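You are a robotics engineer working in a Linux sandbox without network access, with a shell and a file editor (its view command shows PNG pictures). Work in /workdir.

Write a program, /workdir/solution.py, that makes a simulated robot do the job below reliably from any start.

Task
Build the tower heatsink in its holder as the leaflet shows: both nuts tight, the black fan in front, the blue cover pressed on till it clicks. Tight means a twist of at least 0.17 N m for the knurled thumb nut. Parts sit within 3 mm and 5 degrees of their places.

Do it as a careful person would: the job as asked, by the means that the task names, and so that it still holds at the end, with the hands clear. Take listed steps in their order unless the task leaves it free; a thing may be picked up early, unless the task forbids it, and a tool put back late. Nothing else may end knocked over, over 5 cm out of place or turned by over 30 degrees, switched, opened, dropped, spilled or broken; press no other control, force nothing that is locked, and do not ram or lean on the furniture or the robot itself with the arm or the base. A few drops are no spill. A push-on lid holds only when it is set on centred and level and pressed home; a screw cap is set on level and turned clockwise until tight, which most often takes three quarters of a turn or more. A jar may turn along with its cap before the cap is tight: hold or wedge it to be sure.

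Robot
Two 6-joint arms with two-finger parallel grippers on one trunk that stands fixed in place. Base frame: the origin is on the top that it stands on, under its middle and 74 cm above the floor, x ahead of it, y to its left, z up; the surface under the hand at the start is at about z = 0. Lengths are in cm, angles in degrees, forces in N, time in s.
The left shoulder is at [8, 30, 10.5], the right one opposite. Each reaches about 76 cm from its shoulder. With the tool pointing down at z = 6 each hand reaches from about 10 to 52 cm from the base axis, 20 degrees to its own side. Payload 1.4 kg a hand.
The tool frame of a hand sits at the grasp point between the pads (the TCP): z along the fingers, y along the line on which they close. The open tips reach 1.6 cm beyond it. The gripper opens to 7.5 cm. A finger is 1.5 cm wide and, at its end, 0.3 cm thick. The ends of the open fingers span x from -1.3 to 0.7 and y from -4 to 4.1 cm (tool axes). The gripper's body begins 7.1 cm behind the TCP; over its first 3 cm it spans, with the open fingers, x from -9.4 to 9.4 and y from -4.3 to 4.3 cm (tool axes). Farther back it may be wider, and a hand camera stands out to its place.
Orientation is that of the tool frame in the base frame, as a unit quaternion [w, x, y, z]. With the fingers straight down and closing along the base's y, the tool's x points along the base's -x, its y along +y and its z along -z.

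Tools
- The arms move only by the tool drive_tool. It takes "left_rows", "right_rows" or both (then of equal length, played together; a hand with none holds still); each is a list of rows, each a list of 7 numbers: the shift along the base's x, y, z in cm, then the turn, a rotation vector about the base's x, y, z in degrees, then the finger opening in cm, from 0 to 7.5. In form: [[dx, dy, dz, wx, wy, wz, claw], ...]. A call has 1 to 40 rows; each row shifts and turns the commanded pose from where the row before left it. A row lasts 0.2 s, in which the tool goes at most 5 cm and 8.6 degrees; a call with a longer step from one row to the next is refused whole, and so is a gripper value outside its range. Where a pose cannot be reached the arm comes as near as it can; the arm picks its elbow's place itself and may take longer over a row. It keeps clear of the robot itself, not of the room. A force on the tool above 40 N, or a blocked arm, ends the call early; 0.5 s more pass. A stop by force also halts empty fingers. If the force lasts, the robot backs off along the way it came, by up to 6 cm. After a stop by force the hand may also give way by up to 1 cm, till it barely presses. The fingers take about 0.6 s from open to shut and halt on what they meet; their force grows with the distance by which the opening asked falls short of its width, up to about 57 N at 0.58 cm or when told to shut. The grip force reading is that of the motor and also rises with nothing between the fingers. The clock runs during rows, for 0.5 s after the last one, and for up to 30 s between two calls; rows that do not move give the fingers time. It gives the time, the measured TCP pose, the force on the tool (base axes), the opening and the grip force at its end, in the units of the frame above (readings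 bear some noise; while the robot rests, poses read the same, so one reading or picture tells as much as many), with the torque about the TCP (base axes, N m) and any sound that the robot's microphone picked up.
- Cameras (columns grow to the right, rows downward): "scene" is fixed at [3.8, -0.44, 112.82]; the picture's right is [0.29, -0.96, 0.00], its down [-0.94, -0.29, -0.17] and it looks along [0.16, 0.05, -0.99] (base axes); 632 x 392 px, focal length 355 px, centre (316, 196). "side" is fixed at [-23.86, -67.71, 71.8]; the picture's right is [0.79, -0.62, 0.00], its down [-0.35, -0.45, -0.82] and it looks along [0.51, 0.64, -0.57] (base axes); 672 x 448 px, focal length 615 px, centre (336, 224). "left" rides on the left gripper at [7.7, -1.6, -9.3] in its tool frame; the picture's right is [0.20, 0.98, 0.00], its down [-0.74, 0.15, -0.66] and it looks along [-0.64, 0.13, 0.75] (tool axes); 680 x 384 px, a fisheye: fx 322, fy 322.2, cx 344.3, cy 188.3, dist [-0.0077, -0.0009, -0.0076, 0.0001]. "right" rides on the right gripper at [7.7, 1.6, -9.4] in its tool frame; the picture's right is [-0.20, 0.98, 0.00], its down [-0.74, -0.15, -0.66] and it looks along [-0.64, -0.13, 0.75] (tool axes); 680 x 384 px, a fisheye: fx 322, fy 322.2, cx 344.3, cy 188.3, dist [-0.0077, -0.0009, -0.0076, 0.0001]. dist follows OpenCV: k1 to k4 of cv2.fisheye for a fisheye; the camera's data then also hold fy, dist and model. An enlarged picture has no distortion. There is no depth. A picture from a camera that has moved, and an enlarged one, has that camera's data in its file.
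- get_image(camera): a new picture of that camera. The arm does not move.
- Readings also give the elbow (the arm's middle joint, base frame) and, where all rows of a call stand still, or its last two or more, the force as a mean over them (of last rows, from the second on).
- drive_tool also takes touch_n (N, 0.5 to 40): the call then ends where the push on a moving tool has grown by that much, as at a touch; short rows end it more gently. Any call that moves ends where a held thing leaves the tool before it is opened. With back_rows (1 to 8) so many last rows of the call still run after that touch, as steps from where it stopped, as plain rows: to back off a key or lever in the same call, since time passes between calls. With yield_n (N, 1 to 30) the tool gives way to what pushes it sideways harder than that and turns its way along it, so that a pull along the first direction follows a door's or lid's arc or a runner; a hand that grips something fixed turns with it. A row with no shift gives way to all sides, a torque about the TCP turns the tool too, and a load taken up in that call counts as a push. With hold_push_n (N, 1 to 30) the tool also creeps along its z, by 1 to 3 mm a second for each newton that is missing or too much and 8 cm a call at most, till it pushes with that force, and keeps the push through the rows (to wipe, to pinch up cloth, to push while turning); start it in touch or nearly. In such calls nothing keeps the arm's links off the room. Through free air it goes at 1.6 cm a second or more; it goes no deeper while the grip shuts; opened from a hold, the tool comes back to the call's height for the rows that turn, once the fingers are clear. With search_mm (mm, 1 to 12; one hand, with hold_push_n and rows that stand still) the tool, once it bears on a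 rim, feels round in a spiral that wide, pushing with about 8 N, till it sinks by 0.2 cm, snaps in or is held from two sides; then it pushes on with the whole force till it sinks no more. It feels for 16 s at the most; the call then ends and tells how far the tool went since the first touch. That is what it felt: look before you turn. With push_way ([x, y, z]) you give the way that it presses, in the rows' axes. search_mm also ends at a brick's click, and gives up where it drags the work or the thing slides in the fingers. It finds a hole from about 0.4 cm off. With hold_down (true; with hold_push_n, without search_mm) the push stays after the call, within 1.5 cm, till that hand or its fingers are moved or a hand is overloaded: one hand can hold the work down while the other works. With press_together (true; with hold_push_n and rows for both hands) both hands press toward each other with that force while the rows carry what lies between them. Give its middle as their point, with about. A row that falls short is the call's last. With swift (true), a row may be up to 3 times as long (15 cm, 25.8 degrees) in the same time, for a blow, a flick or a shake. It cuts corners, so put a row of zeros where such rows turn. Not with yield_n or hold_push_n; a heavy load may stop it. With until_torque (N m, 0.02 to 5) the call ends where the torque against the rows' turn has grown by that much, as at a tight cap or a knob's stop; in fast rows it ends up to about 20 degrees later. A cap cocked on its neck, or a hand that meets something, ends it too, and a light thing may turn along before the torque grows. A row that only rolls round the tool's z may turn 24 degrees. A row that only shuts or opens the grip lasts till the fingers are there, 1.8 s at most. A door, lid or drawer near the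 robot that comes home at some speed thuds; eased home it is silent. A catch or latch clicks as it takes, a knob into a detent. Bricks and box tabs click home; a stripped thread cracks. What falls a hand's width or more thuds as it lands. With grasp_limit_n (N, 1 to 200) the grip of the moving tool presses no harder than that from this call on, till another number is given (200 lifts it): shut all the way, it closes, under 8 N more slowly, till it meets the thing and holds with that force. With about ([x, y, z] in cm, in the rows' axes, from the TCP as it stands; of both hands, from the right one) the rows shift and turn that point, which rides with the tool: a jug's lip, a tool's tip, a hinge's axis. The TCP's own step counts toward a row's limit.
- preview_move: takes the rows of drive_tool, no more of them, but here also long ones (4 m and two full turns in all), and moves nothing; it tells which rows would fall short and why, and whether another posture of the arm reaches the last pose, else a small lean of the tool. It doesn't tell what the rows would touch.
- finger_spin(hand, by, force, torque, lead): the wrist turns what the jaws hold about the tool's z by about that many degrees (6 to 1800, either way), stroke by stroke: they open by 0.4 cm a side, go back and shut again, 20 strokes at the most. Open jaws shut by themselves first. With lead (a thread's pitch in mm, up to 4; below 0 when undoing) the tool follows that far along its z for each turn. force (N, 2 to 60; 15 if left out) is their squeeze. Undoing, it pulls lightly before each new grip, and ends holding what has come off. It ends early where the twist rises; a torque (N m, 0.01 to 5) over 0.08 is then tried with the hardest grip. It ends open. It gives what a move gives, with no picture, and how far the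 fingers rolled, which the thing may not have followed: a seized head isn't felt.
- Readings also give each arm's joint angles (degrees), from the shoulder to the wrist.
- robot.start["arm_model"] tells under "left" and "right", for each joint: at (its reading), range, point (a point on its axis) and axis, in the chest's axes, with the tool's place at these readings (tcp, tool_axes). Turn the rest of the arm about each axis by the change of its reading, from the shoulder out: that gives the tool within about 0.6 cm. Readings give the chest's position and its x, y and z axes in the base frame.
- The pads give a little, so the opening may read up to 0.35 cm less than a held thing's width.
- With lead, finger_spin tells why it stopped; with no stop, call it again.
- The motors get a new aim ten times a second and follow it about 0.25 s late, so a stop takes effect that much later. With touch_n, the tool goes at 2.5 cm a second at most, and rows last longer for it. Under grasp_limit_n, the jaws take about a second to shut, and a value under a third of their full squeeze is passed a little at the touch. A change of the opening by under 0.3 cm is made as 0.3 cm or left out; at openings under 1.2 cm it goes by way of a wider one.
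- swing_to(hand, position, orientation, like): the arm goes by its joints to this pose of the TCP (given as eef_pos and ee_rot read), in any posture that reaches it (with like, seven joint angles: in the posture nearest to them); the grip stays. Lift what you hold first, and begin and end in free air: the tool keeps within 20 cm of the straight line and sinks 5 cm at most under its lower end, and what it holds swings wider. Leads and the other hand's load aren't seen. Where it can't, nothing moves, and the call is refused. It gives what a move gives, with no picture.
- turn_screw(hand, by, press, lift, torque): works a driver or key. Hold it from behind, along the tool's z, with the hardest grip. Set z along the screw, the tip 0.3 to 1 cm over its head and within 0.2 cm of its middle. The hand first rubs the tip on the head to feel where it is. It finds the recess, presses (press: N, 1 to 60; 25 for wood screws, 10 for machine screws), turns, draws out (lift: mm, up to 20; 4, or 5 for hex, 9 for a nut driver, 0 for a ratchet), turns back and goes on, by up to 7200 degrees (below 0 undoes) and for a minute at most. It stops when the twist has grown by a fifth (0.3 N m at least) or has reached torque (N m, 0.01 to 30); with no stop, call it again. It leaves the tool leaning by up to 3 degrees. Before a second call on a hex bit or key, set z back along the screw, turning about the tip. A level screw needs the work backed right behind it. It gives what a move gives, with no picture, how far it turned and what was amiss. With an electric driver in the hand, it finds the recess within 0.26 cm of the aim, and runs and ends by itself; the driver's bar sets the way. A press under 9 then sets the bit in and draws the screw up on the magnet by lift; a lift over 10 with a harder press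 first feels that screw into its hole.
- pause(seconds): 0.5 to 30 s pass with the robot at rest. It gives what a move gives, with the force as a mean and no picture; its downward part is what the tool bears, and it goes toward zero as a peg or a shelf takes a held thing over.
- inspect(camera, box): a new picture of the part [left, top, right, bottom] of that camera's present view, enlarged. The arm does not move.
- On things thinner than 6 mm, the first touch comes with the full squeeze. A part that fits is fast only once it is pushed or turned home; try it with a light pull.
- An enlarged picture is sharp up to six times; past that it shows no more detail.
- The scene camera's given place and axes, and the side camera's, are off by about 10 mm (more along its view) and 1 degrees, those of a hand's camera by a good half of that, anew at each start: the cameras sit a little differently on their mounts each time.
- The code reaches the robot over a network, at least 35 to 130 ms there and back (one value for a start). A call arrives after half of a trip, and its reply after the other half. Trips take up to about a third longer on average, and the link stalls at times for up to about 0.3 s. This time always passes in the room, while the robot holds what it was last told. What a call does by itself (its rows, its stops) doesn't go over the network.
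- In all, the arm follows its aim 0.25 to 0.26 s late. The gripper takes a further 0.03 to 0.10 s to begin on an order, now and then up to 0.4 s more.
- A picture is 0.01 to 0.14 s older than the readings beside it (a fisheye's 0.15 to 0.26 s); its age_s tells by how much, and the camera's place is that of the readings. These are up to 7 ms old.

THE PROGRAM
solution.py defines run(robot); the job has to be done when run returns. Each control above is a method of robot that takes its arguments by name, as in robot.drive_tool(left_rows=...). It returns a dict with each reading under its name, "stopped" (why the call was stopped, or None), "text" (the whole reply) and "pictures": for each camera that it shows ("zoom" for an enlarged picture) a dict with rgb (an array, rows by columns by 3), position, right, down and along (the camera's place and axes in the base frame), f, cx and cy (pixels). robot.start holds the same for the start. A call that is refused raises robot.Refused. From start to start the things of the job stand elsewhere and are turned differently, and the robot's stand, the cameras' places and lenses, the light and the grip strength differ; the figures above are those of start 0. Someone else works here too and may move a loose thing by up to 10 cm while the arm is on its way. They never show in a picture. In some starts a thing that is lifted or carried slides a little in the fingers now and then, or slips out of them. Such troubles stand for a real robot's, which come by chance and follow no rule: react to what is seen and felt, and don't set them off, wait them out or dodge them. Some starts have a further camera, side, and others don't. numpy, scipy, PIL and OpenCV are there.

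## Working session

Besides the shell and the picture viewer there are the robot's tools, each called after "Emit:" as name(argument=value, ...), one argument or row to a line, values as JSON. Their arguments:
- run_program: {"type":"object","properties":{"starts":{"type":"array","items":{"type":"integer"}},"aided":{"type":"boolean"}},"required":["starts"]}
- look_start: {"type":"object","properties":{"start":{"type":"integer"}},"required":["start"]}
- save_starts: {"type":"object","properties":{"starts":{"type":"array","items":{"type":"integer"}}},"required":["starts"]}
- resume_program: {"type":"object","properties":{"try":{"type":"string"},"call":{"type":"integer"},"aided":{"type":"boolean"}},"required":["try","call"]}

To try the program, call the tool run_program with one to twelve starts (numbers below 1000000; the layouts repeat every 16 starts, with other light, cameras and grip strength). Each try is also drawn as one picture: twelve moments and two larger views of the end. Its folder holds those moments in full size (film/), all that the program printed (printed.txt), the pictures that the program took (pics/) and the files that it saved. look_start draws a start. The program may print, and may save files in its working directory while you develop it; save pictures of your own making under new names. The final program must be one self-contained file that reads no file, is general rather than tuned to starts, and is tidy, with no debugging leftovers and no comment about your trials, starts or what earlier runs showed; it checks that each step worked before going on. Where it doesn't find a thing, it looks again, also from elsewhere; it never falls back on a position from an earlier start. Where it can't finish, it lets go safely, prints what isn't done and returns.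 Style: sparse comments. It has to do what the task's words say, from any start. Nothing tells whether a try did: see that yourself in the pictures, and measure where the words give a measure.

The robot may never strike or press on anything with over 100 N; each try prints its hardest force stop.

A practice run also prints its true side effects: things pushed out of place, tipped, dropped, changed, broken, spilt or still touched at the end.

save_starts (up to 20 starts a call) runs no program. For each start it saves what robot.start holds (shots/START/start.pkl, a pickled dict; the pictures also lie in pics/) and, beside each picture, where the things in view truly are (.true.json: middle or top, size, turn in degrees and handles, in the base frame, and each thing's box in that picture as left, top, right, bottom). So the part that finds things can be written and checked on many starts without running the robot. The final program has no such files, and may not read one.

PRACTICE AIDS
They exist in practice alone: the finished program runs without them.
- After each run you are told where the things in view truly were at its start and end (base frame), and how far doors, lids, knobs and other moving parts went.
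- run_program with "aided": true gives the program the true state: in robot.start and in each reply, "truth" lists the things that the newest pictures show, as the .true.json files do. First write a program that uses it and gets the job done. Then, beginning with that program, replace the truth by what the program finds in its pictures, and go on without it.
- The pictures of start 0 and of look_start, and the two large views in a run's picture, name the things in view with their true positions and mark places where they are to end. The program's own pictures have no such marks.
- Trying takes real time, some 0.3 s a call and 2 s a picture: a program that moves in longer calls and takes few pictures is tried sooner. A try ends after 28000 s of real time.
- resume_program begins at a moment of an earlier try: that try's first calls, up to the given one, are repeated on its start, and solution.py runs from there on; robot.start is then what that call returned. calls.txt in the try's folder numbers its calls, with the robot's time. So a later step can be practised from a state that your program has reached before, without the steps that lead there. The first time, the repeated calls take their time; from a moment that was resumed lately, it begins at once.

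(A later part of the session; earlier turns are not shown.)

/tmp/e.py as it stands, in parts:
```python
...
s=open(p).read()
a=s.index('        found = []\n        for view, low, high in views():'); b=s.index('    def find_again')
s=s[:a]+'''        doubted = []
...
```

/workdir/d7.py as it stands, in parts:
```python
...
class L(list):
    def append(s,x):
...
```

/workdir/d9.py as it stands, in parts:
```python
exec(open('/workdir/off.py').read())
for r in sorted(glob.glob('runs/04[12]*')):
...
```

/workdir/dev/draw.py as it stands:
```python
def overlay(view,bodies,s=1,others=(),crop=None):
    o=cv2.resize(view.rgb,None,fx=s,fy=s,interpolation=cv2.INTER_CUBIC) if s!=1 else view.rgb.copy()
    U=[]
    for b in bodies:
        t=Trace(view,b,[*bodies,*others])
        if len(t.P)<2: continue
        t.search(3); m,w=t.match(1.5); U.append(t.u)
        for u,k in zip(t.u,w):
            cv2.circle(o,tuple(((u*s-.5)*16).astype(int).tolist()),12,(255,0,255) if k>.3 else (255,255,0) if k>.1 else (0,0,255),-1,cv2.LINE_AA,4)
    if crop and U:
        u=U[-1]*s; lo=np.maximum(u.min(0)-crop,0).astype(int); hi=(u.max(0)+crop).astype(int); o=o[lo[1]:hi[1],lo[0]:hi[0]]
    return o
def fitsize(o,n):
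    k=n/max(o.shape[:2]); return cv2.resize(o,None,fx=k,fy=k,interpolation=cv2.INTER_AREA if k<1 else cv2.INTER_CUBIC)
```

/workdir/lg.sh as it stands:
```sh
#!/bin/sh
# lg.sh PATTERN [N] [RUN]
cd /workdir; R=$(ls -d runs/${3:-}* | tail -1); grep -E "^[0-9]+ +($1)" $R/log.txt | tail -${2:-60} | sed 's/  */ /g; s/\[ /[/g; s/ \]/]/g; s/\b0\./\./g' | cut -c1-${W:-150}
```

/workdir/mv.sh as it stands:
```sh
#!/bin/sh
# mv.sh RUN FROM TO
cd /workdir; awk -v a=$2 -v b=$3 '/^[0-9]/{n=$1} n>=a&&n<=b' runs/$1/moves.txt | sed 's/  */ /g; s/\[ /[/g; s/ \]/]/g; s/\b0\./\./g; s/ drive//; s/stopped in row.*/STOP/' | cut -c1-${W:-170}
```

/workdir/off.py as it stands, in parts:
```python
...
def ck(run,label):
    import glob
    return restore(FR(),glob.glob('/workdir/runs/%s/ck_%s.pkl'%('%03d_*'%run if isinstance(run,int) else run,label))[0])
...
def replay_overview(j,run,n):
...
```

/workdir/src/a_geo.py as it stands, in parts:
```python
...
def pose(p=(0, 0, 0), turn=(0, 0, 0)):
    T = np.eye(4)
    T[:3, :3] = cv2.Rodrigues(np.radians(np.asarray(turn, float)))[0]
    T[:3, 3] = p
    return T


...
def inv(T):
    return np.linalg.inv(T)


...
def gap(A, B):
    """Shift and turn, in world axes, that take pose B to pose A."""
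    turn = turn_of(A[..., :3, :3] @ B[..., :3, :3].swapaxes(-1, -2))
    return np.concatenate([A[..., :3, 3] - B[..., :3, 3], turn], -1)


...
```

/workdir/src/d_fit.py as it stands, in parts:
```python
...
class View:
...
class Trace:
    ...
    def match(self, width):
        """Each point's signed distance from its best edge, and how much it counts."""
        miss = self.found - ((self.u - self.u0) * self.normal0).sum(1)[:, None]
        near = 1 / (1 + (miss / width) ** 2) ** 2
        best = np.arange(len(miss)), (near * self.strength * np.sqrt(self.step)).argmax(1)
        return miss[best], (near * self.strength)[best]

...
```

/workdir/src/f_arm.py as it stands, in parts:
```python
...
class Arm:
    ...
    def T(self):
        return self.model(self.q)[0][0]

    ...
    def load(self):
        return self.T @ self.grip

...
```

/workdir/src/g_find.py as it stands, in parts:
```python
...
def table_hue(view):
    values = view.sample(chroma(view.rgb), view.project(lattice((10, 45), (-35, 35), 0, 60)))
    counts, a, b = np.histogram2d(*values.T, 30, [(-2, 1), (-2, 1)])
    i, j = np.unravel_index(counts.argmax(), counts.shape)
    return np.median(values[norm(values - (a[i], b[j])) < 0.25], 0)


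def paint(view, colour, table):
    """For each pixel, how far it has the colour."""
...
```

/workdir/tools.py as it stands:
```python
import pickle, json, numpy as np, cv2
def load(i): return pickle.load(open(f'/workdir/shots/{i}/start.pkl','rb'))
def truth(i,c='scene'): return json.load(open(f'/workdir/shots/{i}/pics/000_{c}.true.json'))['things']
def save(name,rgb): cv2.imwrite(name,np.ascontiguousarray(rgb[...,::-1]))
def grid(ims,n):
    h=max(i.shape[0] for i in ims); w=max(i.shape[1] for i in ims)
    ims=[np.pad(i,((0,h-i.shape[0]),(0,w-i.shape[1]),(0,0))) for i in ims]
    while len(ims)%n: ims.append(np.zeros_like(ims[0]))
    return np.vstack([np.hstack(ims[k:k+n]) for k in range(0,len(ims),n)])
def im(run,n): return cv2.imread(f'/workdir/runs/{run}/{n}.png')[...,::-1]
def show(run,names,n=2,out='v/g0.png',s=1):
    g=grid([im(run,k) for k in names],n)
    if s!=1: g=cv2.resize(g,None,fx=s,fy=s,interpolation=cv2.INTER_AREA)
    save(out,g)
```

```bash
cd /workdir; for r in runs/04[0-3]* runs/03[5-9]*; do [ -f $r/log.txt ] && echo $r $(grep -E "survey (holder|leaflet|carton|rack)" $r/log.txt | awk '{printf "%s ", $4}') $(grep -oE "\('(leaflet|holder|rack|carton)', array\(\[[^]]*\]\), -?[0-9]+" $r/log.txt | sed "s/array//; s/[(),']//g; s/  */ /g" | tr '\n' ' '); done; ls runs/042_start0/pics | head -20; cat vt.py | head -30
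```

```text
runs/040_start0 0.75 0.64 0.75 0.68 0.57 leaflet [48.02 -4.26] 0 carton [42.19 47.54] 0 carton [ 42.59 -55.63] 0 rack [38.85 22.41] 0 holder [31.42 -6.6 ] 0
runs/040_start1 0.77 0.72 0.77 0.52 0.59 leaflet [51.52 -8.96] -2 carton [48.77 43.9 ] 0 carton [ 47.8 -59.11] -1 rack [45.03 18.91] -1 holder [ 37.27 -10.14] -1
runs/040_start3 0.63 0.69 0.61 0.52 0.63 leaflet [ 52.65 -10.11] -2 carton [48.57 43.83] -1 carton [ 47.36 -59.12] -1 rack [44.76 18.83] -1 holder [ 36.93 -10.1 ] -1
runs/040_start4 0.74 0.63 0.74 0.66 0.56 leaflet [53.59 -5.85] 0 carton [48.37 44.16] 0 carton [ 48.5 -58.69] 0 rack [44.91 19.23] 0 holder [37.44 -9.92] 0
runs/040_start5 0.70 0.57 0.63 0.58 0.63 leaflet [52.57 6.38] 0 carton [48.46 44.06] 0 carton [ 48.49 -59.13] 0 rack [45.01 19.02] 0 holder [37.48 -9.92] 0
runs/040_start7 0.70 0.71 0.56 0.37 0.71 leaflet [52.87 -5.5 ] -1 carton [47.72 43.71] 0 carton [ 46.83 -59.35] -1 rack [43.98 18.7 ] -1 holder [ 36.23 -10.29] 0
runs/041_start10 0.77 0.80 0.69 0.67 0.57 leaflet [52.94 -8.69] 0 carton [ 47.84 -59.19] 0 carton [47.68 43.89] 0 rack [44.25 18.85] 0 holder [ 36.79 -10.12] 0
runs/041_start11 0.78 0.81 0.69 0.50 0.58 leaflet [52.25 -5.13] -2 carton [48.59 44.18] 0 carton [ 48.3 -58.99] 0 rack [45.01 19.07] 0 holder [37.43 -9.87] 0
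runs/041_start12 0.67 0.70 0.63 0.52 0.67 leaflet [51.68 -8.6 ] 1 carton [47.52 45.15] 1 carton [ 49.25 -58.01] 1 rack [44.42 19.89] 1 holder [37.42 -9.25] 1
runs/041_start13 0.75 0.71 0.71 0.69 0.52 leaflet [ 53.58 -10.99] 0 carton [48.32 44.11] 1 carton [ 49.48 -58.9 ] 0 rack [45.12 19.02] 1 holder [ 37.94 -10.05] 1
runs/041_start8 0.69 0.59 0.56 0.56 0.50 leaflet [ 53.16 -10.3 ] -2 carton [ 48.4 -60.28] -1 carton [49.09 42.94] 0 rack [45.68 17.91] 1 holder [ 37.68 -11.1 ] -1
runs/041_start9 0.75 0.72 0.62 0.44 0.55 leaflet [52.05 -4.67] -1 carton [46.75 44.36] 0 carton [ 46.59 -58.65] 0 rack [43.26 19.22] 0 holder [35.64 -9.8 ] 0
runs/042_start0 0.76 0.53 0.76 0.68 0.58 leaflet [ 67.27 -50.66] 0 carton [42.05 47.59] 0 carton [ 42.44 -55.56] 0 rack [38.74 22.48] 0 holder [31.28 -6.56] 0
runs/042_start14 0.75 0.66 0.70 0.55 0.59 leaflet [45.87 -1.92] -3 carton [ 41.87 -55.22] 0 carton [42.74 47.52] 0 rack [39.12 22.63] -1 holder [31.31 -6.2 ] 0
runs/042_start15 0.66 0.77 0.62 0.45 0.59 leaflet [53. -7.08] 0 carton [ 46.87 -61.41] -1 carton [48.9 41.59] -1 rack [44.94 16.68] -1 holder [ 36.85 -12.11] -1
runs/042_start3 0.62 0.62 0.53 0.59 carton [48.48 43.7 ] -1 carton [ 47.28 -59.2 ] -1 rack [44.66 18.7 ] -1 holder [ 36.85 -10.17] 0
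runs/042_start4 0.75 0.64 0.74 0.67 0.57 leaflet [53.6 -5.84] 0 carton [48.38 44.15] 0 carton [ 48.51 -58.7 ] 0 rack [44.9 19.15] -1 holder [37.46 -9.91] 0
runs/042_start7 0.71 0.71 0.56 0.32 0.69 leaflet [52.82 -5.56] -1 carton [47.68 43.64] 0 carton [ 44.84 -54.69] 0 rack [43.95 18.67] 0 holder [ 36.19 -10.32] 0
runs/043_start0
runs/035_start3
runs/036_start10 leaflet [52.94 -8.69] 0 carton [ 47.85 -59.2 ] 0 carton [47.68 43.9 ] 0 rack [44.25 18.85] 0 holder [ 36.8 -10.11] 0
runs/036_start14 leaflet [45.88 -1.77] -3 carton [ 41.85 -55.13] 0 carton [42.73 47.75] 0 rack [39.13 22.8 ] -1 holder [31.31 -6.05] 0
runs/036_start8 leaflet [ 53.15 -10.28] -2 carton [ 48.38 -60.25] -1 carton [49.09 42.97] 0 rack [45.68 17.93] 1 holder [ 37.67 -11.08] -1
runs/036_start9 leaflet [52.14 -4.69] -1 carton [46.84 44.36] 0 carton [ 46.67 -58.69] 0 rack [ 2.33 -44.12] -2 holder [35.73 -9.83] 0
runs/037_start0 leaflet [48.02 -4.26] 0 carton [42.19 47.53] 0 carton [ 42.59 -55.64] 0 rack [38.85 22.41] 0 holder [31.41 -6.6 ] 0
runs/037_start1 leaflet [51.52 -8.95] -2 carton [48.77 43.91] 0 carton [ 47.79 -59.1 ] -1 rack [45.03 18.91] -1 holder [ 37.26 -10.13] -1
runs/037_start2 leaflet [49.58 0.36] -2 carton [44.37 47.78] -1 carton [ 43.04 -55.39] -1 rack [40.73 22.71] -1 holder [32.68 -6.16] -1
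runs/037_start4 leaflet [53.6 -5.85] 0 carton [48.37 44.16] 0 carton [ 48.5 -58.69] 0 rack [44.91 19.22] 0 holder [37.45 -9.92] 0
runs/037_start5 leaflet [52.56 6.37] 0 carton [48.46 44.05] 0 carton [ 48.48 -59.13] 0 rack [45. 19.01] 0 holder [37.47 -9.92] 0
runs/037_start6 leaflet [54.72 -9.33] 1 carton [48.54 42. ] 1 carton [ 49.75 -60.84] 0 rack [45.32 17.13] 0 holder [ 38.15 -11.89] 1
runs/039_start0 leaflet [48. -4.26] 0 carton [42.17 47.54] 0 carton [ 42.58 -55.63] 0 rack [38.83 22.41] 0 holder [31.4 -6.6] 0
runs/039_start1 leaflet [51.52 -8.96] -2 carton [48.77 43.91] 0 carton [ 47.79 -59.11] -1 rack [45.03 18.91] -1 holder [ 37.27 -10.14] -1
runs/039_start2 leaflet [49.58 0.37] -2 carton [44.36 47.78] -1 carton [ 43.04 -55.39] -1 rack [40.73 22.71] -1 holder [32.67 -6.16] -1
runs/039_start4 leaflet [53.6 -5.84] 0 carton [48.38 44.16] 0 carton [ 48.5 -58.69] 0 rack [44.91 19.23] 0 holder [37.45 -9.92] 0
runs/039_start5 leaflet [52.58 6.37] 0 carton [48.47 44.06] 0 carton [ 48.5 -59.13] 0 rack [45.02 19.02] 0 holder [37.49 -9.92] 0
runs/039_start6 leaflet [54.73 -9.3 ] 1 carton [48.56 42.04] 1 carton [ 49.75 -60.81] 0 rack [45.37 17.16] 0 holder [ 38.16 -11.86] 1
000_left.json
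000_left.png
000_right.json
000_right.png
000_scene.json
000_scene.png
000_side.json
000_side.png
007_scene.json
007_scene.png
008_zoom.json
008_zoom.png
009_zoom.json
009_zoom.png
010_zoom.json
010_zoom.png
011_zoom.json
011_zoom.png
012_zoom.json
012_zoom.png
import glob,sys,time
from tools import *
for f in sorted(glob.glob('/workdir/src/[a-y]_*.py')): exec(compile(open(f).read(),f,'exec'))
np.set_printoptions(precision=2,suppress=True,linewidth=200)
exec(open('/workdir/dev/draw.py').read())
class Fake:
    def __init__(s,st): s.start=load(st)
```

```bash
cd /workdir; diff old/src_041/g_find.py src/g_find.py; diff old/src_041/h_bench.py src/h_bench.py | head -40; cat dev/draw.py; cat > d11.py <<'E'
exec(open('/workdir/off.py').read())
for run in ('042_start0','042_start3','042_start7'):
    j=ck(run,'step00'); j.scene_fix=np.eye(4)
    v=replay_overview(j,run,7); table=table_hue(v)
    cv2.imwrite('v/ov_%s.png'%run,np.hstack([v.rgb[...,::-1],np.dstack([paint(v,'white',table)*255]*3).astype(np.uint8)]))
ims=[cv2.imread('v/ov_%s.png'%r) for r in ('042_start0','042_start3','042_start7')]
o=np.vstack(ims); cv2.imwrite('v/a.png',cv2.resize(o,None,fx=.5,fy=.5,interpolation=cv2.INTER_AREA))
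E
python3 d11.py
```

```text
6,7c6
< ALIKE = dict(blue=["blue"], black=["black"], grey=["grey", "white"], white=["grey", "white"], copper=["copper", "gold"],
<              gold=["copper", "gold", "yellow"])
---
> ALIKE = ({"blue"}, {"black"}, {"grey", "white"}, {"copper", "brass"})
42c41
<     "nut": Kind("nut", "gold", lattice((-0.6, 0.6), (-0.6, 0.6), NUT_H, 4), 1, 2),
---
>     "nut": Kind("nut", "brass", lattice((-0.6, 0.6), (-0.6, 0.6), NUT_H, 4), 1, 2),
71c70
<     """For each pixel, whether it has the colour."""
---
>     """For each pixel, how far it has the colour."""
73c72,73
<         nearest = norm(chroma(view.rgb)[:, :, None] - np.float32([table, *HUES.values()])).argmin(2)
---
>         hue = chroma(view.rgb)
>         nearest = norm(hue[:, :, None] - np.float32([table, *HUES.values()])).argmin(2)
81c81,82
<         view.paints = {name: (m & view.rgb.any(2)).astype(np.float32) for name, m in maps.items()}
---
>         maps["brass"] = maps["copper"] + maps["yellow"] * np.clip(-0.8 - 2.5 * hue[..., 1], 0.3, 1)
>         view.paints = {name: np.minimum(m, view.rgb.any(2)).astype(np.float32) for name, m in maps.items()}
5c5
< BENCH = (3, -70), (74, 58)
---
> BENCH = (6, -70), (74, 58)
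147c147,148
<         beneath = [b for b in known if KINDS[b.name].colour not in ALIKE[kind.colour]]
---
>         beneath = [b for b in known if b.name not in ("leaflet", "carton")
>                    and not any({KINDS[b.name].colour, kind.colour} <= colours for colours in ALIKE)]
161c162
<         found = []
---
>         doubted = []
163,167c164,173
<             found += search(view, RESTS[name], low, high, self.table, known, 1, beneath)
<             note('find', name, *[(b.score, b.T[:2, 3]) for b in found])
<             if found and found[-1].score > kind.least + SURE:
<                 break
<         if not found:
---
>             for _ in range(3):
>                 found = search(view, RESTS[name], low, high, self.table, known + doubted, 1, beneath)
>                 note('find', name, *[(b.score, b.T[:2, 3]) for b in found])
>                 if not found:
>                     break
>                 self.examine(self.add(name, found[0]))
>                 if found[0].score > kind.least + SURE:
>                     return found[0]
>                 doubted.append(self.things.pop())
>         if not any(b.score > kind.least - SURE for b in doubted):
169,171c175
<         body = self.add(name, max(found, key=lambda b: b.score))
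<         self.examine(body)
<         return body
---
>         return self.add(name, max(doubted, key=lambda b: b.score))
211c215,216
<         if best and best.score > 0.35:
---
>         body.score = best.score if best else 0
def overlay(view,bodies,s=1,others=(),crop=None):
    o=cv2.resize(view.rgb,None,fx=s,fy=s,interpolation=cv2.INTER_CUBIC) if s!=1 else view.rgb.copy()
    U=[]
    for b in bodies:
        t=Trace(view,b,[*bodies,*others])
        if len(t.P)<2: continue
        t.search(3); m,w=t.match(1.5); U.append(t.u)
        for u,k in zip(t.u,w):
            cv2.circle(o,tuple(((u*s-.5)*16).astype(int).tolist()),12,(255,0,255) if k>.3 else (255,255,0) if k>.1 else (0,0,255),-1,cv2.LINE_AA,4)
    if crop and U:
        u=U[-1]*s; lo=np.maximum(u.min(0)-crop,0).astype(int); hi=(u.max(0)+crop).astype(int); o=o[lo[1]:hi[1],lo[0]:hi[0]]
    return o
def fitsize(o,n):
    k=n/max(o.shape[:2]); return cv2.resize(o,None,fx=k,fy=k,interpolation=cv2.INTER_AREA if k<1 else cv2.INTER_CUBIC)
```

View /workdir/v/a.png

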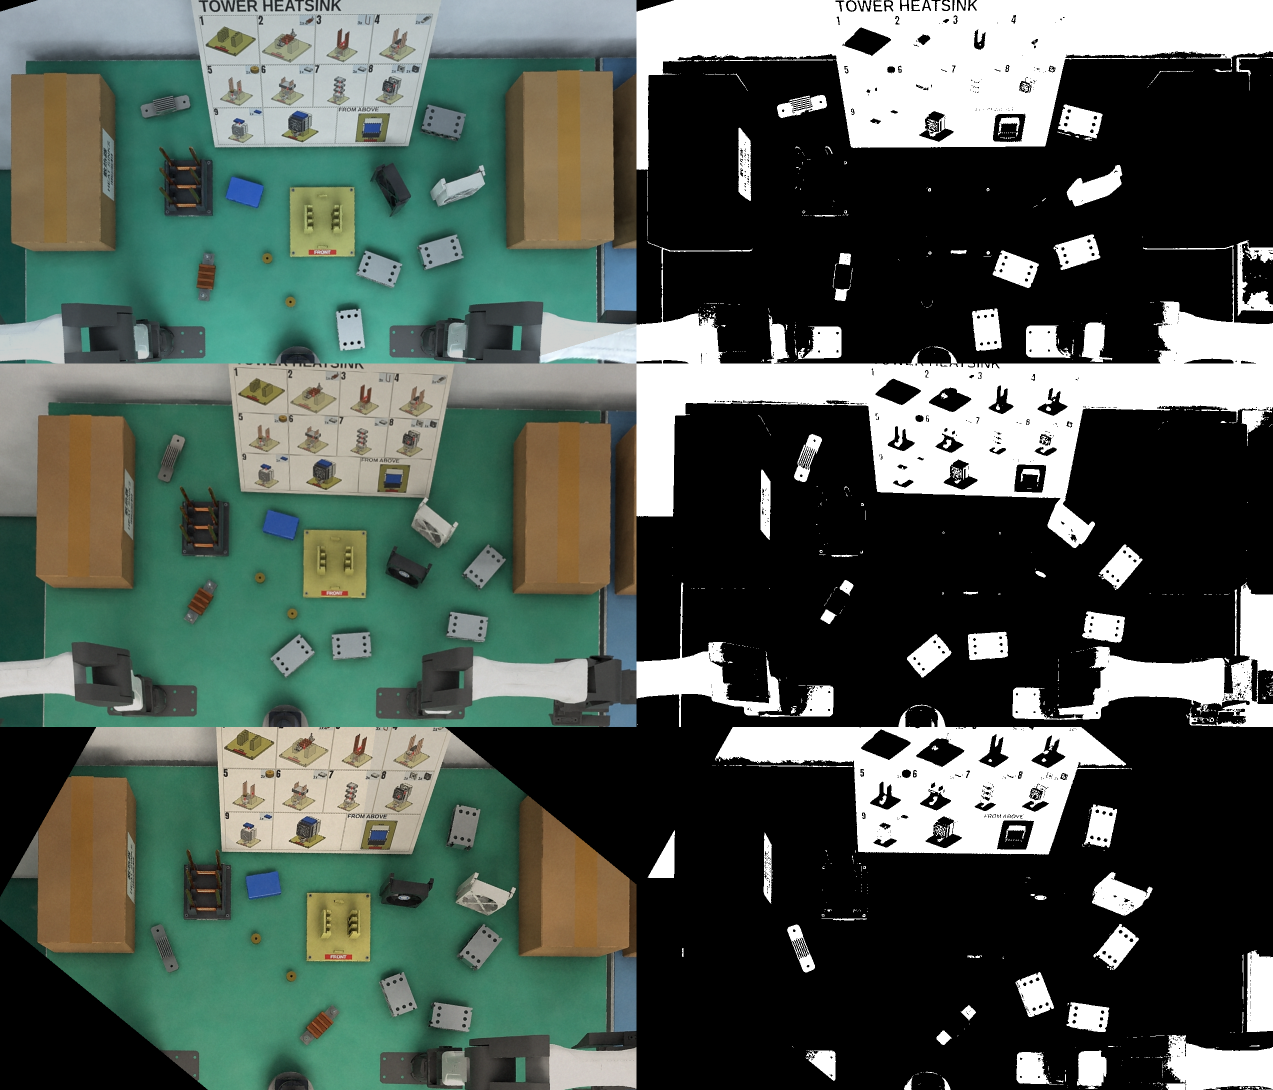

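```bash
cd /workdir; cat dev/t3.py; cat runs/043_start0/log.txt | head -40; cat runs/043_start0/printed.txt | head -40; W=200 ./lg.sh "feed|align|lower|seated|fix left" 400 042_start0 | head -40
```

```text
def run(robot):
    SPY[0]=robot=Spy(robot); j=Job(robot); a=j.left; m0=a.told_mount
    def rd(r):
        a.take_in(r); return a.read.copy()
    def cam():
        r=robot.get_image(camera='left'); return View(r['pictures']['left']).told@inv(m0), r
    a.line(tool_at([30,20,14],-60,25),2)
    rng=np.random.default_rng(0)
    for k in range(10):
        d=np.r_[rng.normal(size=3)*[.3,.3,.5],0,0,0]*(k%3>0)
        A=rd(robot.drive_tool(left_rows=[[*d,7.5 if k%2 else 5]]+[[0]*6+[7.5 if k%2 else 5]]*2))
        B,r=cam(); C=rd(robot.pause(seconds=0.5)); D,_=cam(); E=rd(robot.pause(seconds=3)); F,_=cam()
        print(k,np.round(norm(d),1),*[np.round(gap(x,A)[:3],2) for x in (B,C,D,E,F)],np.round(gap(B,A)[3:],2))
    print(list(r.keys()), r['text'][:300])
0 0.0 [ 0.01 -0.03 -0.03] [-0.01  0.    0.  ] [ 0.01 -0.03 -0.03] [-0.01  0.   -0.01] [ 0.   -0.03 -0.04] [-0.12 -0.05  0.06]
1 0.2 [ 0.03 -0.02 -0.05] [ 0.   -0.01  0.01] [ 0.04 -0.02 -0.05] [ 0.02 -0.02  0.02] [ 0.05 -0.03 -0.03] [-0.12  0.08  0.11]
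2 0.6 [ 0.04 -0.04 -0.03] [0. 0. 0.] [ 0.04 -0.04 -0.03] [ 0.    0.01 -0.02] [ 0.03 -0.02 -0.05] [-0.06  0.03  0.07]
3 0.0 [ 0.03 -0.02 -0.05] [-0.01  0.   -0.01] [ 0.03 -0.02 -0.05] [-0.01  0.   -0.01] [ 0.02 -0.02 -0.06] [-0.07 -0.03  0.  ]
4 0.9 [ 0.01 -0.03 -0.02] [-0.01  0.   -0.01] [ 0.01 -0.03 -0.03] [-0.02  0.   -0.02] [-0.   -0.03 -0.04] [-0.07  0.02  0.08]
5 0.3 [ 0.02 -0.04 -0.03] [ 0.   -0.01  0.01] [ 0.02 -0.04 -0.02] [ 0.   -0.01  0.01] [ 0.03 -0.04 -0.02] [-0.1   0.08  0.01]
6 0.0 [ 0.   -0.01 -0.01] [0. 0. 0.] [ 0.01 -0.01 -0.01] [ 0.01 -0.01  0.02] [ 0.03 -0.01  0.  ] [-0.14  0.11  0.07]
7 0.5 [ 0.04 -0.04 -0.01] [ 0.   -0.01  0.01] [ 0.04 -0.04 -0.01] [ 0.02 -0.02  0.02] [ 0.06 -0.05  0.01] [-0.09  0.12  0.  ]
8 0.5 [ 0.06 -0.05 -0.02] [ 0.    0.   -0.01] [ 0.05 -0.05 -0.02] [-0.01  0.01 -0.03] [ 0.05 -0.04 -0.04] [-0.11  0.01 -0.01]
9 0.0 [ 0.04 -0.02 -0.05] [0. 0. 0.] [ 0.04 -0.02 -0.05] [ 0.    0.   -0.01] [ 0.04 -0.02 -0.05] [-0.15  0.08 -0.01]
['stopped', 'text', 'taken', 'truth', 'pictures'] taken
18 fix left 5.39 .53 [-1.4 -.83 .14 -.9 -.88 -2.58]
20 fix left .68 .61 [.51 .2 -.54 -1.34 -1.4 .33]
22 fix left .46 .58 [.53 -.22 -.09 .25 .03 .02]
24 fix left .28 .67 [.16 -.22 .04 .08 .05 -.04]
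26 fix left .21 .60 [.06 -.09 -.01 .16 -.04 -.1]
58 fix left .18 .69 [.11 -.02 -.17 .03 -.08 -.01]
58 align .69 [-.07 .08 .15 .12 .11 -.08] TRUE [.1 -.1 7.4] yaw 90.0 tilt 1 | mine [.07 -.08 7.4] -89.9 .2
62 fix left .11 .64 [-.01 -.08 .07 .14 -. -.]
62 align .64 [.03 .15 -.11 .05 -. -.03] TRUE [. -.2 3.4] yaw 90.0 tilt 0 | mine [-.03 -.15 3.38] -90.0 .0
67 feed [. . -.08] [-.01 .04 -.17 -.05 .01 .13] [.07 1.31 6.19]
68 feed [.01 -.04 -.08] [-.01 .04 -.17 -.05 .01 .13] [-.39 1.77 6.32]
69 feed [-.03 -.03 -.08] [-.06 -.02 -.2 -.12 -.11 -.02] [.51 1.27 6.41]
70 feed [.03 -.11 -.08] [-.05 -.04 -.22 -.05 -.02 -.03] [-2.07 4.15 5.05]
71 feed [.15 .03 -.08] [.04 .04 -.2 -.05 .01 .13] [-2.74 3.76 4.07]
72 feed [-.03 -.04 -.08] [-.05 -.04 -.22 .03 .06 -.05] [-.81 2.06 6.]
73 lower False [-.06 .01 .09 -.05 .01 .13] [-.71 2.63 10.3]
77 seated base .33 .56 [.04 -.38 .32 -9.75 .23 -.31] TRUE [. -.1 2.6] yaw 90.0 tilt 9 | mine [.05 -.11 2.65] 89.7 9.8
80 seated base .28 .52 [.04 -.34 .34 -9.7 .09 -.19] TRUE [. -.1 2.6] yaw 90.0 tilt 9 | mine [.04 -.08 2.67] 89.8 9.7
89 fix left .13 .71 [.06 .04 -.06 -.07 -.09 .05]
89 align .71 [.16 .12 .2 .58 -.45 .22] TRUE [-.1 -.1 7.3] yaw 90.0 tilt 0 | mine [-.15 -.1 7.35] 89.8 .7
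95 fix left .10 .71 [.01 -.04 -.05 .12 .05 .06]
95 align .71 [.16 .17 .15 -.29 -.62 .12] TRUE [-.1 -.2 3.1] yaw 90.0 tilt 1 | mine [-.14 -.18 3.12] 89.9 .7
102 feed [. . -.08] [-.06 .01 -.1 -.03 -.07 -.02] [.62 1.44 6.57]
103 feed [.06 -.01 -.08] [-.03 .03 -.11 -.02 -.06 .06] [.49 1.68 6.35]
104 feed [.05 -. -.08] [-.04 .02 -.11 -.02 -.06 .06] [.42 1.49 6.29]
105 feed [.1 -.12 -.08] [-.05 . -.13 -.02 .1 .02] [-1.68 3.82 5.28]
106 feed [.22 -.03 -.08] [.11 .01 -.13 .05 .04 .12] [-2.29 3.11 3.51]
107 feed [-.03 -.07 -.08] [-.02 -.05 -.16 -.04 .08 -.06] [.51 .93 6.73]
108 feed [.12 -.11 -.08] [. -.04 -.15 -.04 .08 -.06] [-.04 1.21 4.47]
109 feed [.07 .1 -.08] [.09 .02 -.16 -.19 -.05 .14] [.71 .02 5.48]
110 feed [-.1 -.09 -.08] [-. -.06 -.17 -.19 -.08 -.02] [.2 1.58 4.63]
115 fix left .07 .71 [-.02 -.03 .01 .03 .03 -.02]
115 align .71 [.01 .22 . .74 -.16 .01] TRUE [. -.2 3.3] yaw 90.0 tilt 4 | mine [-. -.2 3.27] 90.0 .8
120 feed [. . -.08] [-.05 .06 -.21 .05 -.01 .01] [.32 1.15 7.25]
121 feed [.05 -.06 -.08] [-.04 .05 -.23 .05 -.01 .01] [-1.74 3.57 5.79]
122 lower False [-.07 .08 .07 .05 -.01 .01] [.88 1.54 10.05]
126 seated base .33 .58 [. -.26 .31 -9.5 .25 -.23] TRUE [. . 2.6] yaw 90.0 tilt 9 | mine [.01 -.01 2.64] 89.8 9.5
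129 seated base .35 .55 [. -.24 .32 -9.51 -.04 .] TRUE [. . 2.6] yaw 90.0 tilt 9 | mine [. .01 2.65] -90.0 9.5
136 fix left .13 .69 [.05 .04 -. -.07 -.08 -.01]
136 align .69 [.02 .06 .11 .29 .09 -.05] TRUE [. -.1 7.4] yaw 90.0 tilt 0 | mine [-.03 -.05 7.44] -90.0 .3
```

```bash
cd /workdir; python3 - <<'E'
exec(open('/workdir/off.py').read())
import re,json
for run in ('042_start0','042_start4','041_start9'):
    j=ck(run,'step00')
    st=SPY[0].start
    for a in j.arms:
        w,*v=st[a.side+'_ee_rot']; read=pose(st[a.side+'_eef_pos'],Rotation.from_quat([*v,w]).as_rotvec(degrees=True))
        m0=inv(read)@View(st['pictures'][a.side]).told
        print(run,a.side,gap(a.told_mount,m0), gap(a.told_mount@inv(m0),np.eye(4)))
E
./mv.sh 042_start0 12 20
```

```text
042_start0 left [ 0.14  0.09  0.01 -0.06 -0.05 -0.03] [ 0.13  0.1   0.   -0.06 -0.05 -0.03]
042_start0 right [-0.02 -0.03  0.03 -0.01 -0.18 -0.03] [-0.05 -0.02  0.   -0.01 -0.18 -0.03]
042_start4 left [-0.09 -0.02 -0.    0.08  0.11 -0.05] [-0.08 -0.03  0.01  0.08  0.11 -0.05]
042_start4 right [ 0.01  0.02 -0.02 -0.19  0.04  0.02] [ 0.02  0.04 -0.01 -0.19  0.04  0.02]
041_start9 left [ 0.09  0.   -0.02  0.14 -0.06 -0.08] [ 0.08 -0.01 -0.02  0.14 -0.06 -0.08]
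041_start9 right [-0.01 -0.   -0.02 -0.02 -0.02  0.03] [-0.02 -0.   -0.02 -0.02 -0.02  0.03]
12 t25 l n2 d[. . . . . .] c7.50 -> p[5.94 53.3 18.19] F[.21 -.4 .06] M[-.03 .01 .03] o7.50 g0 
14 t26 l n2 d[. . . . . .] c2.50 -> p[6. 53.38 18.15] F[-.33 -.92 -.8] M[. . -.04] o2.49 g0 
16 t28 l n2 d[. . . . . .] c7.50 -> p[5.96 53.4 18.14] F[-.21 -.71 -.63] M[.02 -.03 .] o7.50 g0 
17 t33 l n23 d[15.02 -49.27 -3.12 -.45 -.62 -145.32] c7.50 -> p[21.02 4.35 15.13] F[-.27 .56 -.66] M[-.04 .02 .05] o7.50 g0 
# fix left 5.39 .53 [-1.4 -.83 .14 -.9 -.88 -2.58]
19 t37 l n11 d[13.06 -1.74 -. -23.69 2.8 -58.27] c7.50 -> p[34.11 2.53 15.09] F[-1.73 1. -1.07] M[. -.01 -.04] o7.50 g0 
# fix left .68 .61 [.51 .2 -.54 -1.34 -1.4 .33]
```

```bash
cd /workdir; python3 - <<'E'
exec(open('/workdir/off.py').read())
import re,json
for run in ('042_start0','042_start4'):
    j=ck(run,'step00'); st=SPY[0].start; M={}
    for a in j.arms:
        w,*v=st[a.side+'_ee_rot']; read=pose(st[a.side+'_eef_pos'],Rotation.from_quat([*v,w]).as_rotvec(degrees=True))
        M[a.side]=inv(read)@View(st['pictures'][a.side]).told
    last={}
    for l in open('runs/%s/moves.txt'%run):
        m=re.match(r'(\d+) \w+ t\d+ (\w) .*-> p\[([^]]*)\]',l)
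        if m: last[int(m[1])]=(m[2],np.array(m[3].split(),float))
    out={'left':[],'right':[]}
    for side in out:
      for f in sorted(glob.glob('runs/%s/pics/*_%s.json'%(run,side))):
        n=int(os.path.basename(f).split('_')[0])
        if n-1 in last and last[n-1][0]==side[0]:
            d=json.load(open(f)); d['rgb']=np.zeros((2,2,3)); T=View(d).told@inv(M[side])
            out[side].append(np.r_[n,last[n-1][1],T[:3,3]-last[n-1][1],T[:3,:3].T@(T[:3,3]-last[n-1][1])])
      o=np.array(out[side]); print(run,side,len(o),'mean',o[:,4:].mean(0),'sd',o[:,4:].std(0))
      if run=='042_start0' and side=='left': print(o[np.argsort(o[:,0])][:32])
E
```

```text
042_start0 left 31 mean [-2.4   3.66  0.71 -0.11  0.65 -1.25] sd [ 9.95 16.96  3.34 13.28 12.97  8.42]
[[  18.     21.02    4.35   15.13  -15.12   48.9     2.99  -48.2    15.08    8.87]
 [  22.     21.97   -8.65   15.     -0.92   12.95    0.09   10.75    6.65   -2.96]
 [  24.     27.51   10.31   14.99    6.7    -7.9     0.06   -3.58    9.4     2.46]
 [  60.     32.05   -4.77    4.26  -11.99   25.34    1.23   22.1   -13.88  -10.32]
 [  68.     32.06   -4.71    3.28  -11.92   25.45    2.14   21.84  -13.95  -11.07]
 [  72.     32.11   -4.71    3.25    0.13   -0.      4.82   -1.92   -0.02   -4.42]
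 [  76.     32.19   -5.17    6.23   -0.05    0.41   -2.22    1.26    0.04    1.88]
 [  94.     31.94   -4.61    3.94    0.32   -0.63    2.3    -1.54    0.22   -1.83]
 [  97.     31.95   -4.7     4.18   -0.33    6.14    7.88    2.34   -0.15   -9.71]
 [ 108.     32.02   -4.68    3.47    0.01    0.08    4.64   -1.81   -0.23   -4.27]
 [ 138.     32.01   -4.66    4.1     0.13   -0.11   -0.07   -0.08    0.13    0.1 ]
 [ 150.     32.24   -5.11    6.36    0.13    0.08   -0.09    0.1     0.14    0.04]
 [ 153.     31.54    1.38   12.15    0.12    0.04   -0.12    0.08    0.12    0.09]
 [ 167.     31.96   -4.73    3.79    0.12   -0.14    0.18   -0.2     0.1    -0.11]
 [ 189.     32.11   -4.43    7.93    0.09   -0.37    0.24   -0.44    0.06   -0.07]
 [ 221.     33.97   -5.02   11.53   -1.81    0.41   -3.33    2.05   -1.63    2.77]
 [ 226.     33.92   -5.15   11.68   -1.76    0.56   -7.54    4.17   -1.4     6.4 ]
 [ 236.     29.71   22.82   10.3     2.81  -27.76   -4.17  -22.02    1.76   17.55]
 [ 244.     39.32   23.64    6.77   -6.84   -0.04   -0.05    4.98    0.22   -4.69]
 [ 249.     32.26   -5.04   11.76    3.31   28.54   -0.16   -3.4    28.4     2.68]
 [ 257.     32.33   -4.97    7.99    1.5    -0.27    3.6    -3.59   -0.43   -1.48]
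 [ 268.     40.45   23.62    6.78   -9.63  -28.8     0.92    7.17  -28.54   -7.55]
 [ 275.     31.16   -4.93   11.8     5.14   28.59   -5.06   -1.74   28.45    7.55]
 [ 281.     30.95   -5.19   11.7     8.45   28.82   -0.09   -7.43   28.45    6.11]
 [ 287.     30.96   -5.19   11.59    1.23    0.09    0.08   -0.94    0.04    0.79]
 [ 296.     57.31   28.12    7.15  -28.02  -33.33    0.73   21.01  -32.46  -20.03]
 [ 300.     57.11   28.27    4.38  -23.58   -5.55    5.84   13.62   -4.58  -20.36]
 [ 303.     56.82   28.34    2.71  -16.47   -4.92    4.03    9.42   -4.31  -14.3 ]
 [ 308.     15.38   12.65    5.02   28.11   10.89    6.51  -25.36    9.54   14.72]
 [ 352.     15.07   11.93    4.44    0.07    0.33   -0.11    0.35   -0.08   -0.  ]
 [1383.     25.07    5.99   18.49   -4.34    5.68   -3.24   -2.31   -7.05    2.56]]
042_start0 right 80 mean [-1.36  0.69 -0.05 -5.39 -0.3   1.62] sd [11.12 14.45  4.53 12.91 10.45  6.91]
042_start4 left 23 mean [-0.71  4.37  0.89 -7.2   2.18  2.96] sd [12.42 19.83  4.95 13.76 17.01  6.96]
042_start4 right 51 mean [-4.41  2.15 -0.55 -7.02  0.91  3.75] sd [14.51 20.54  6.08 19.13 12.91  9.85]
```

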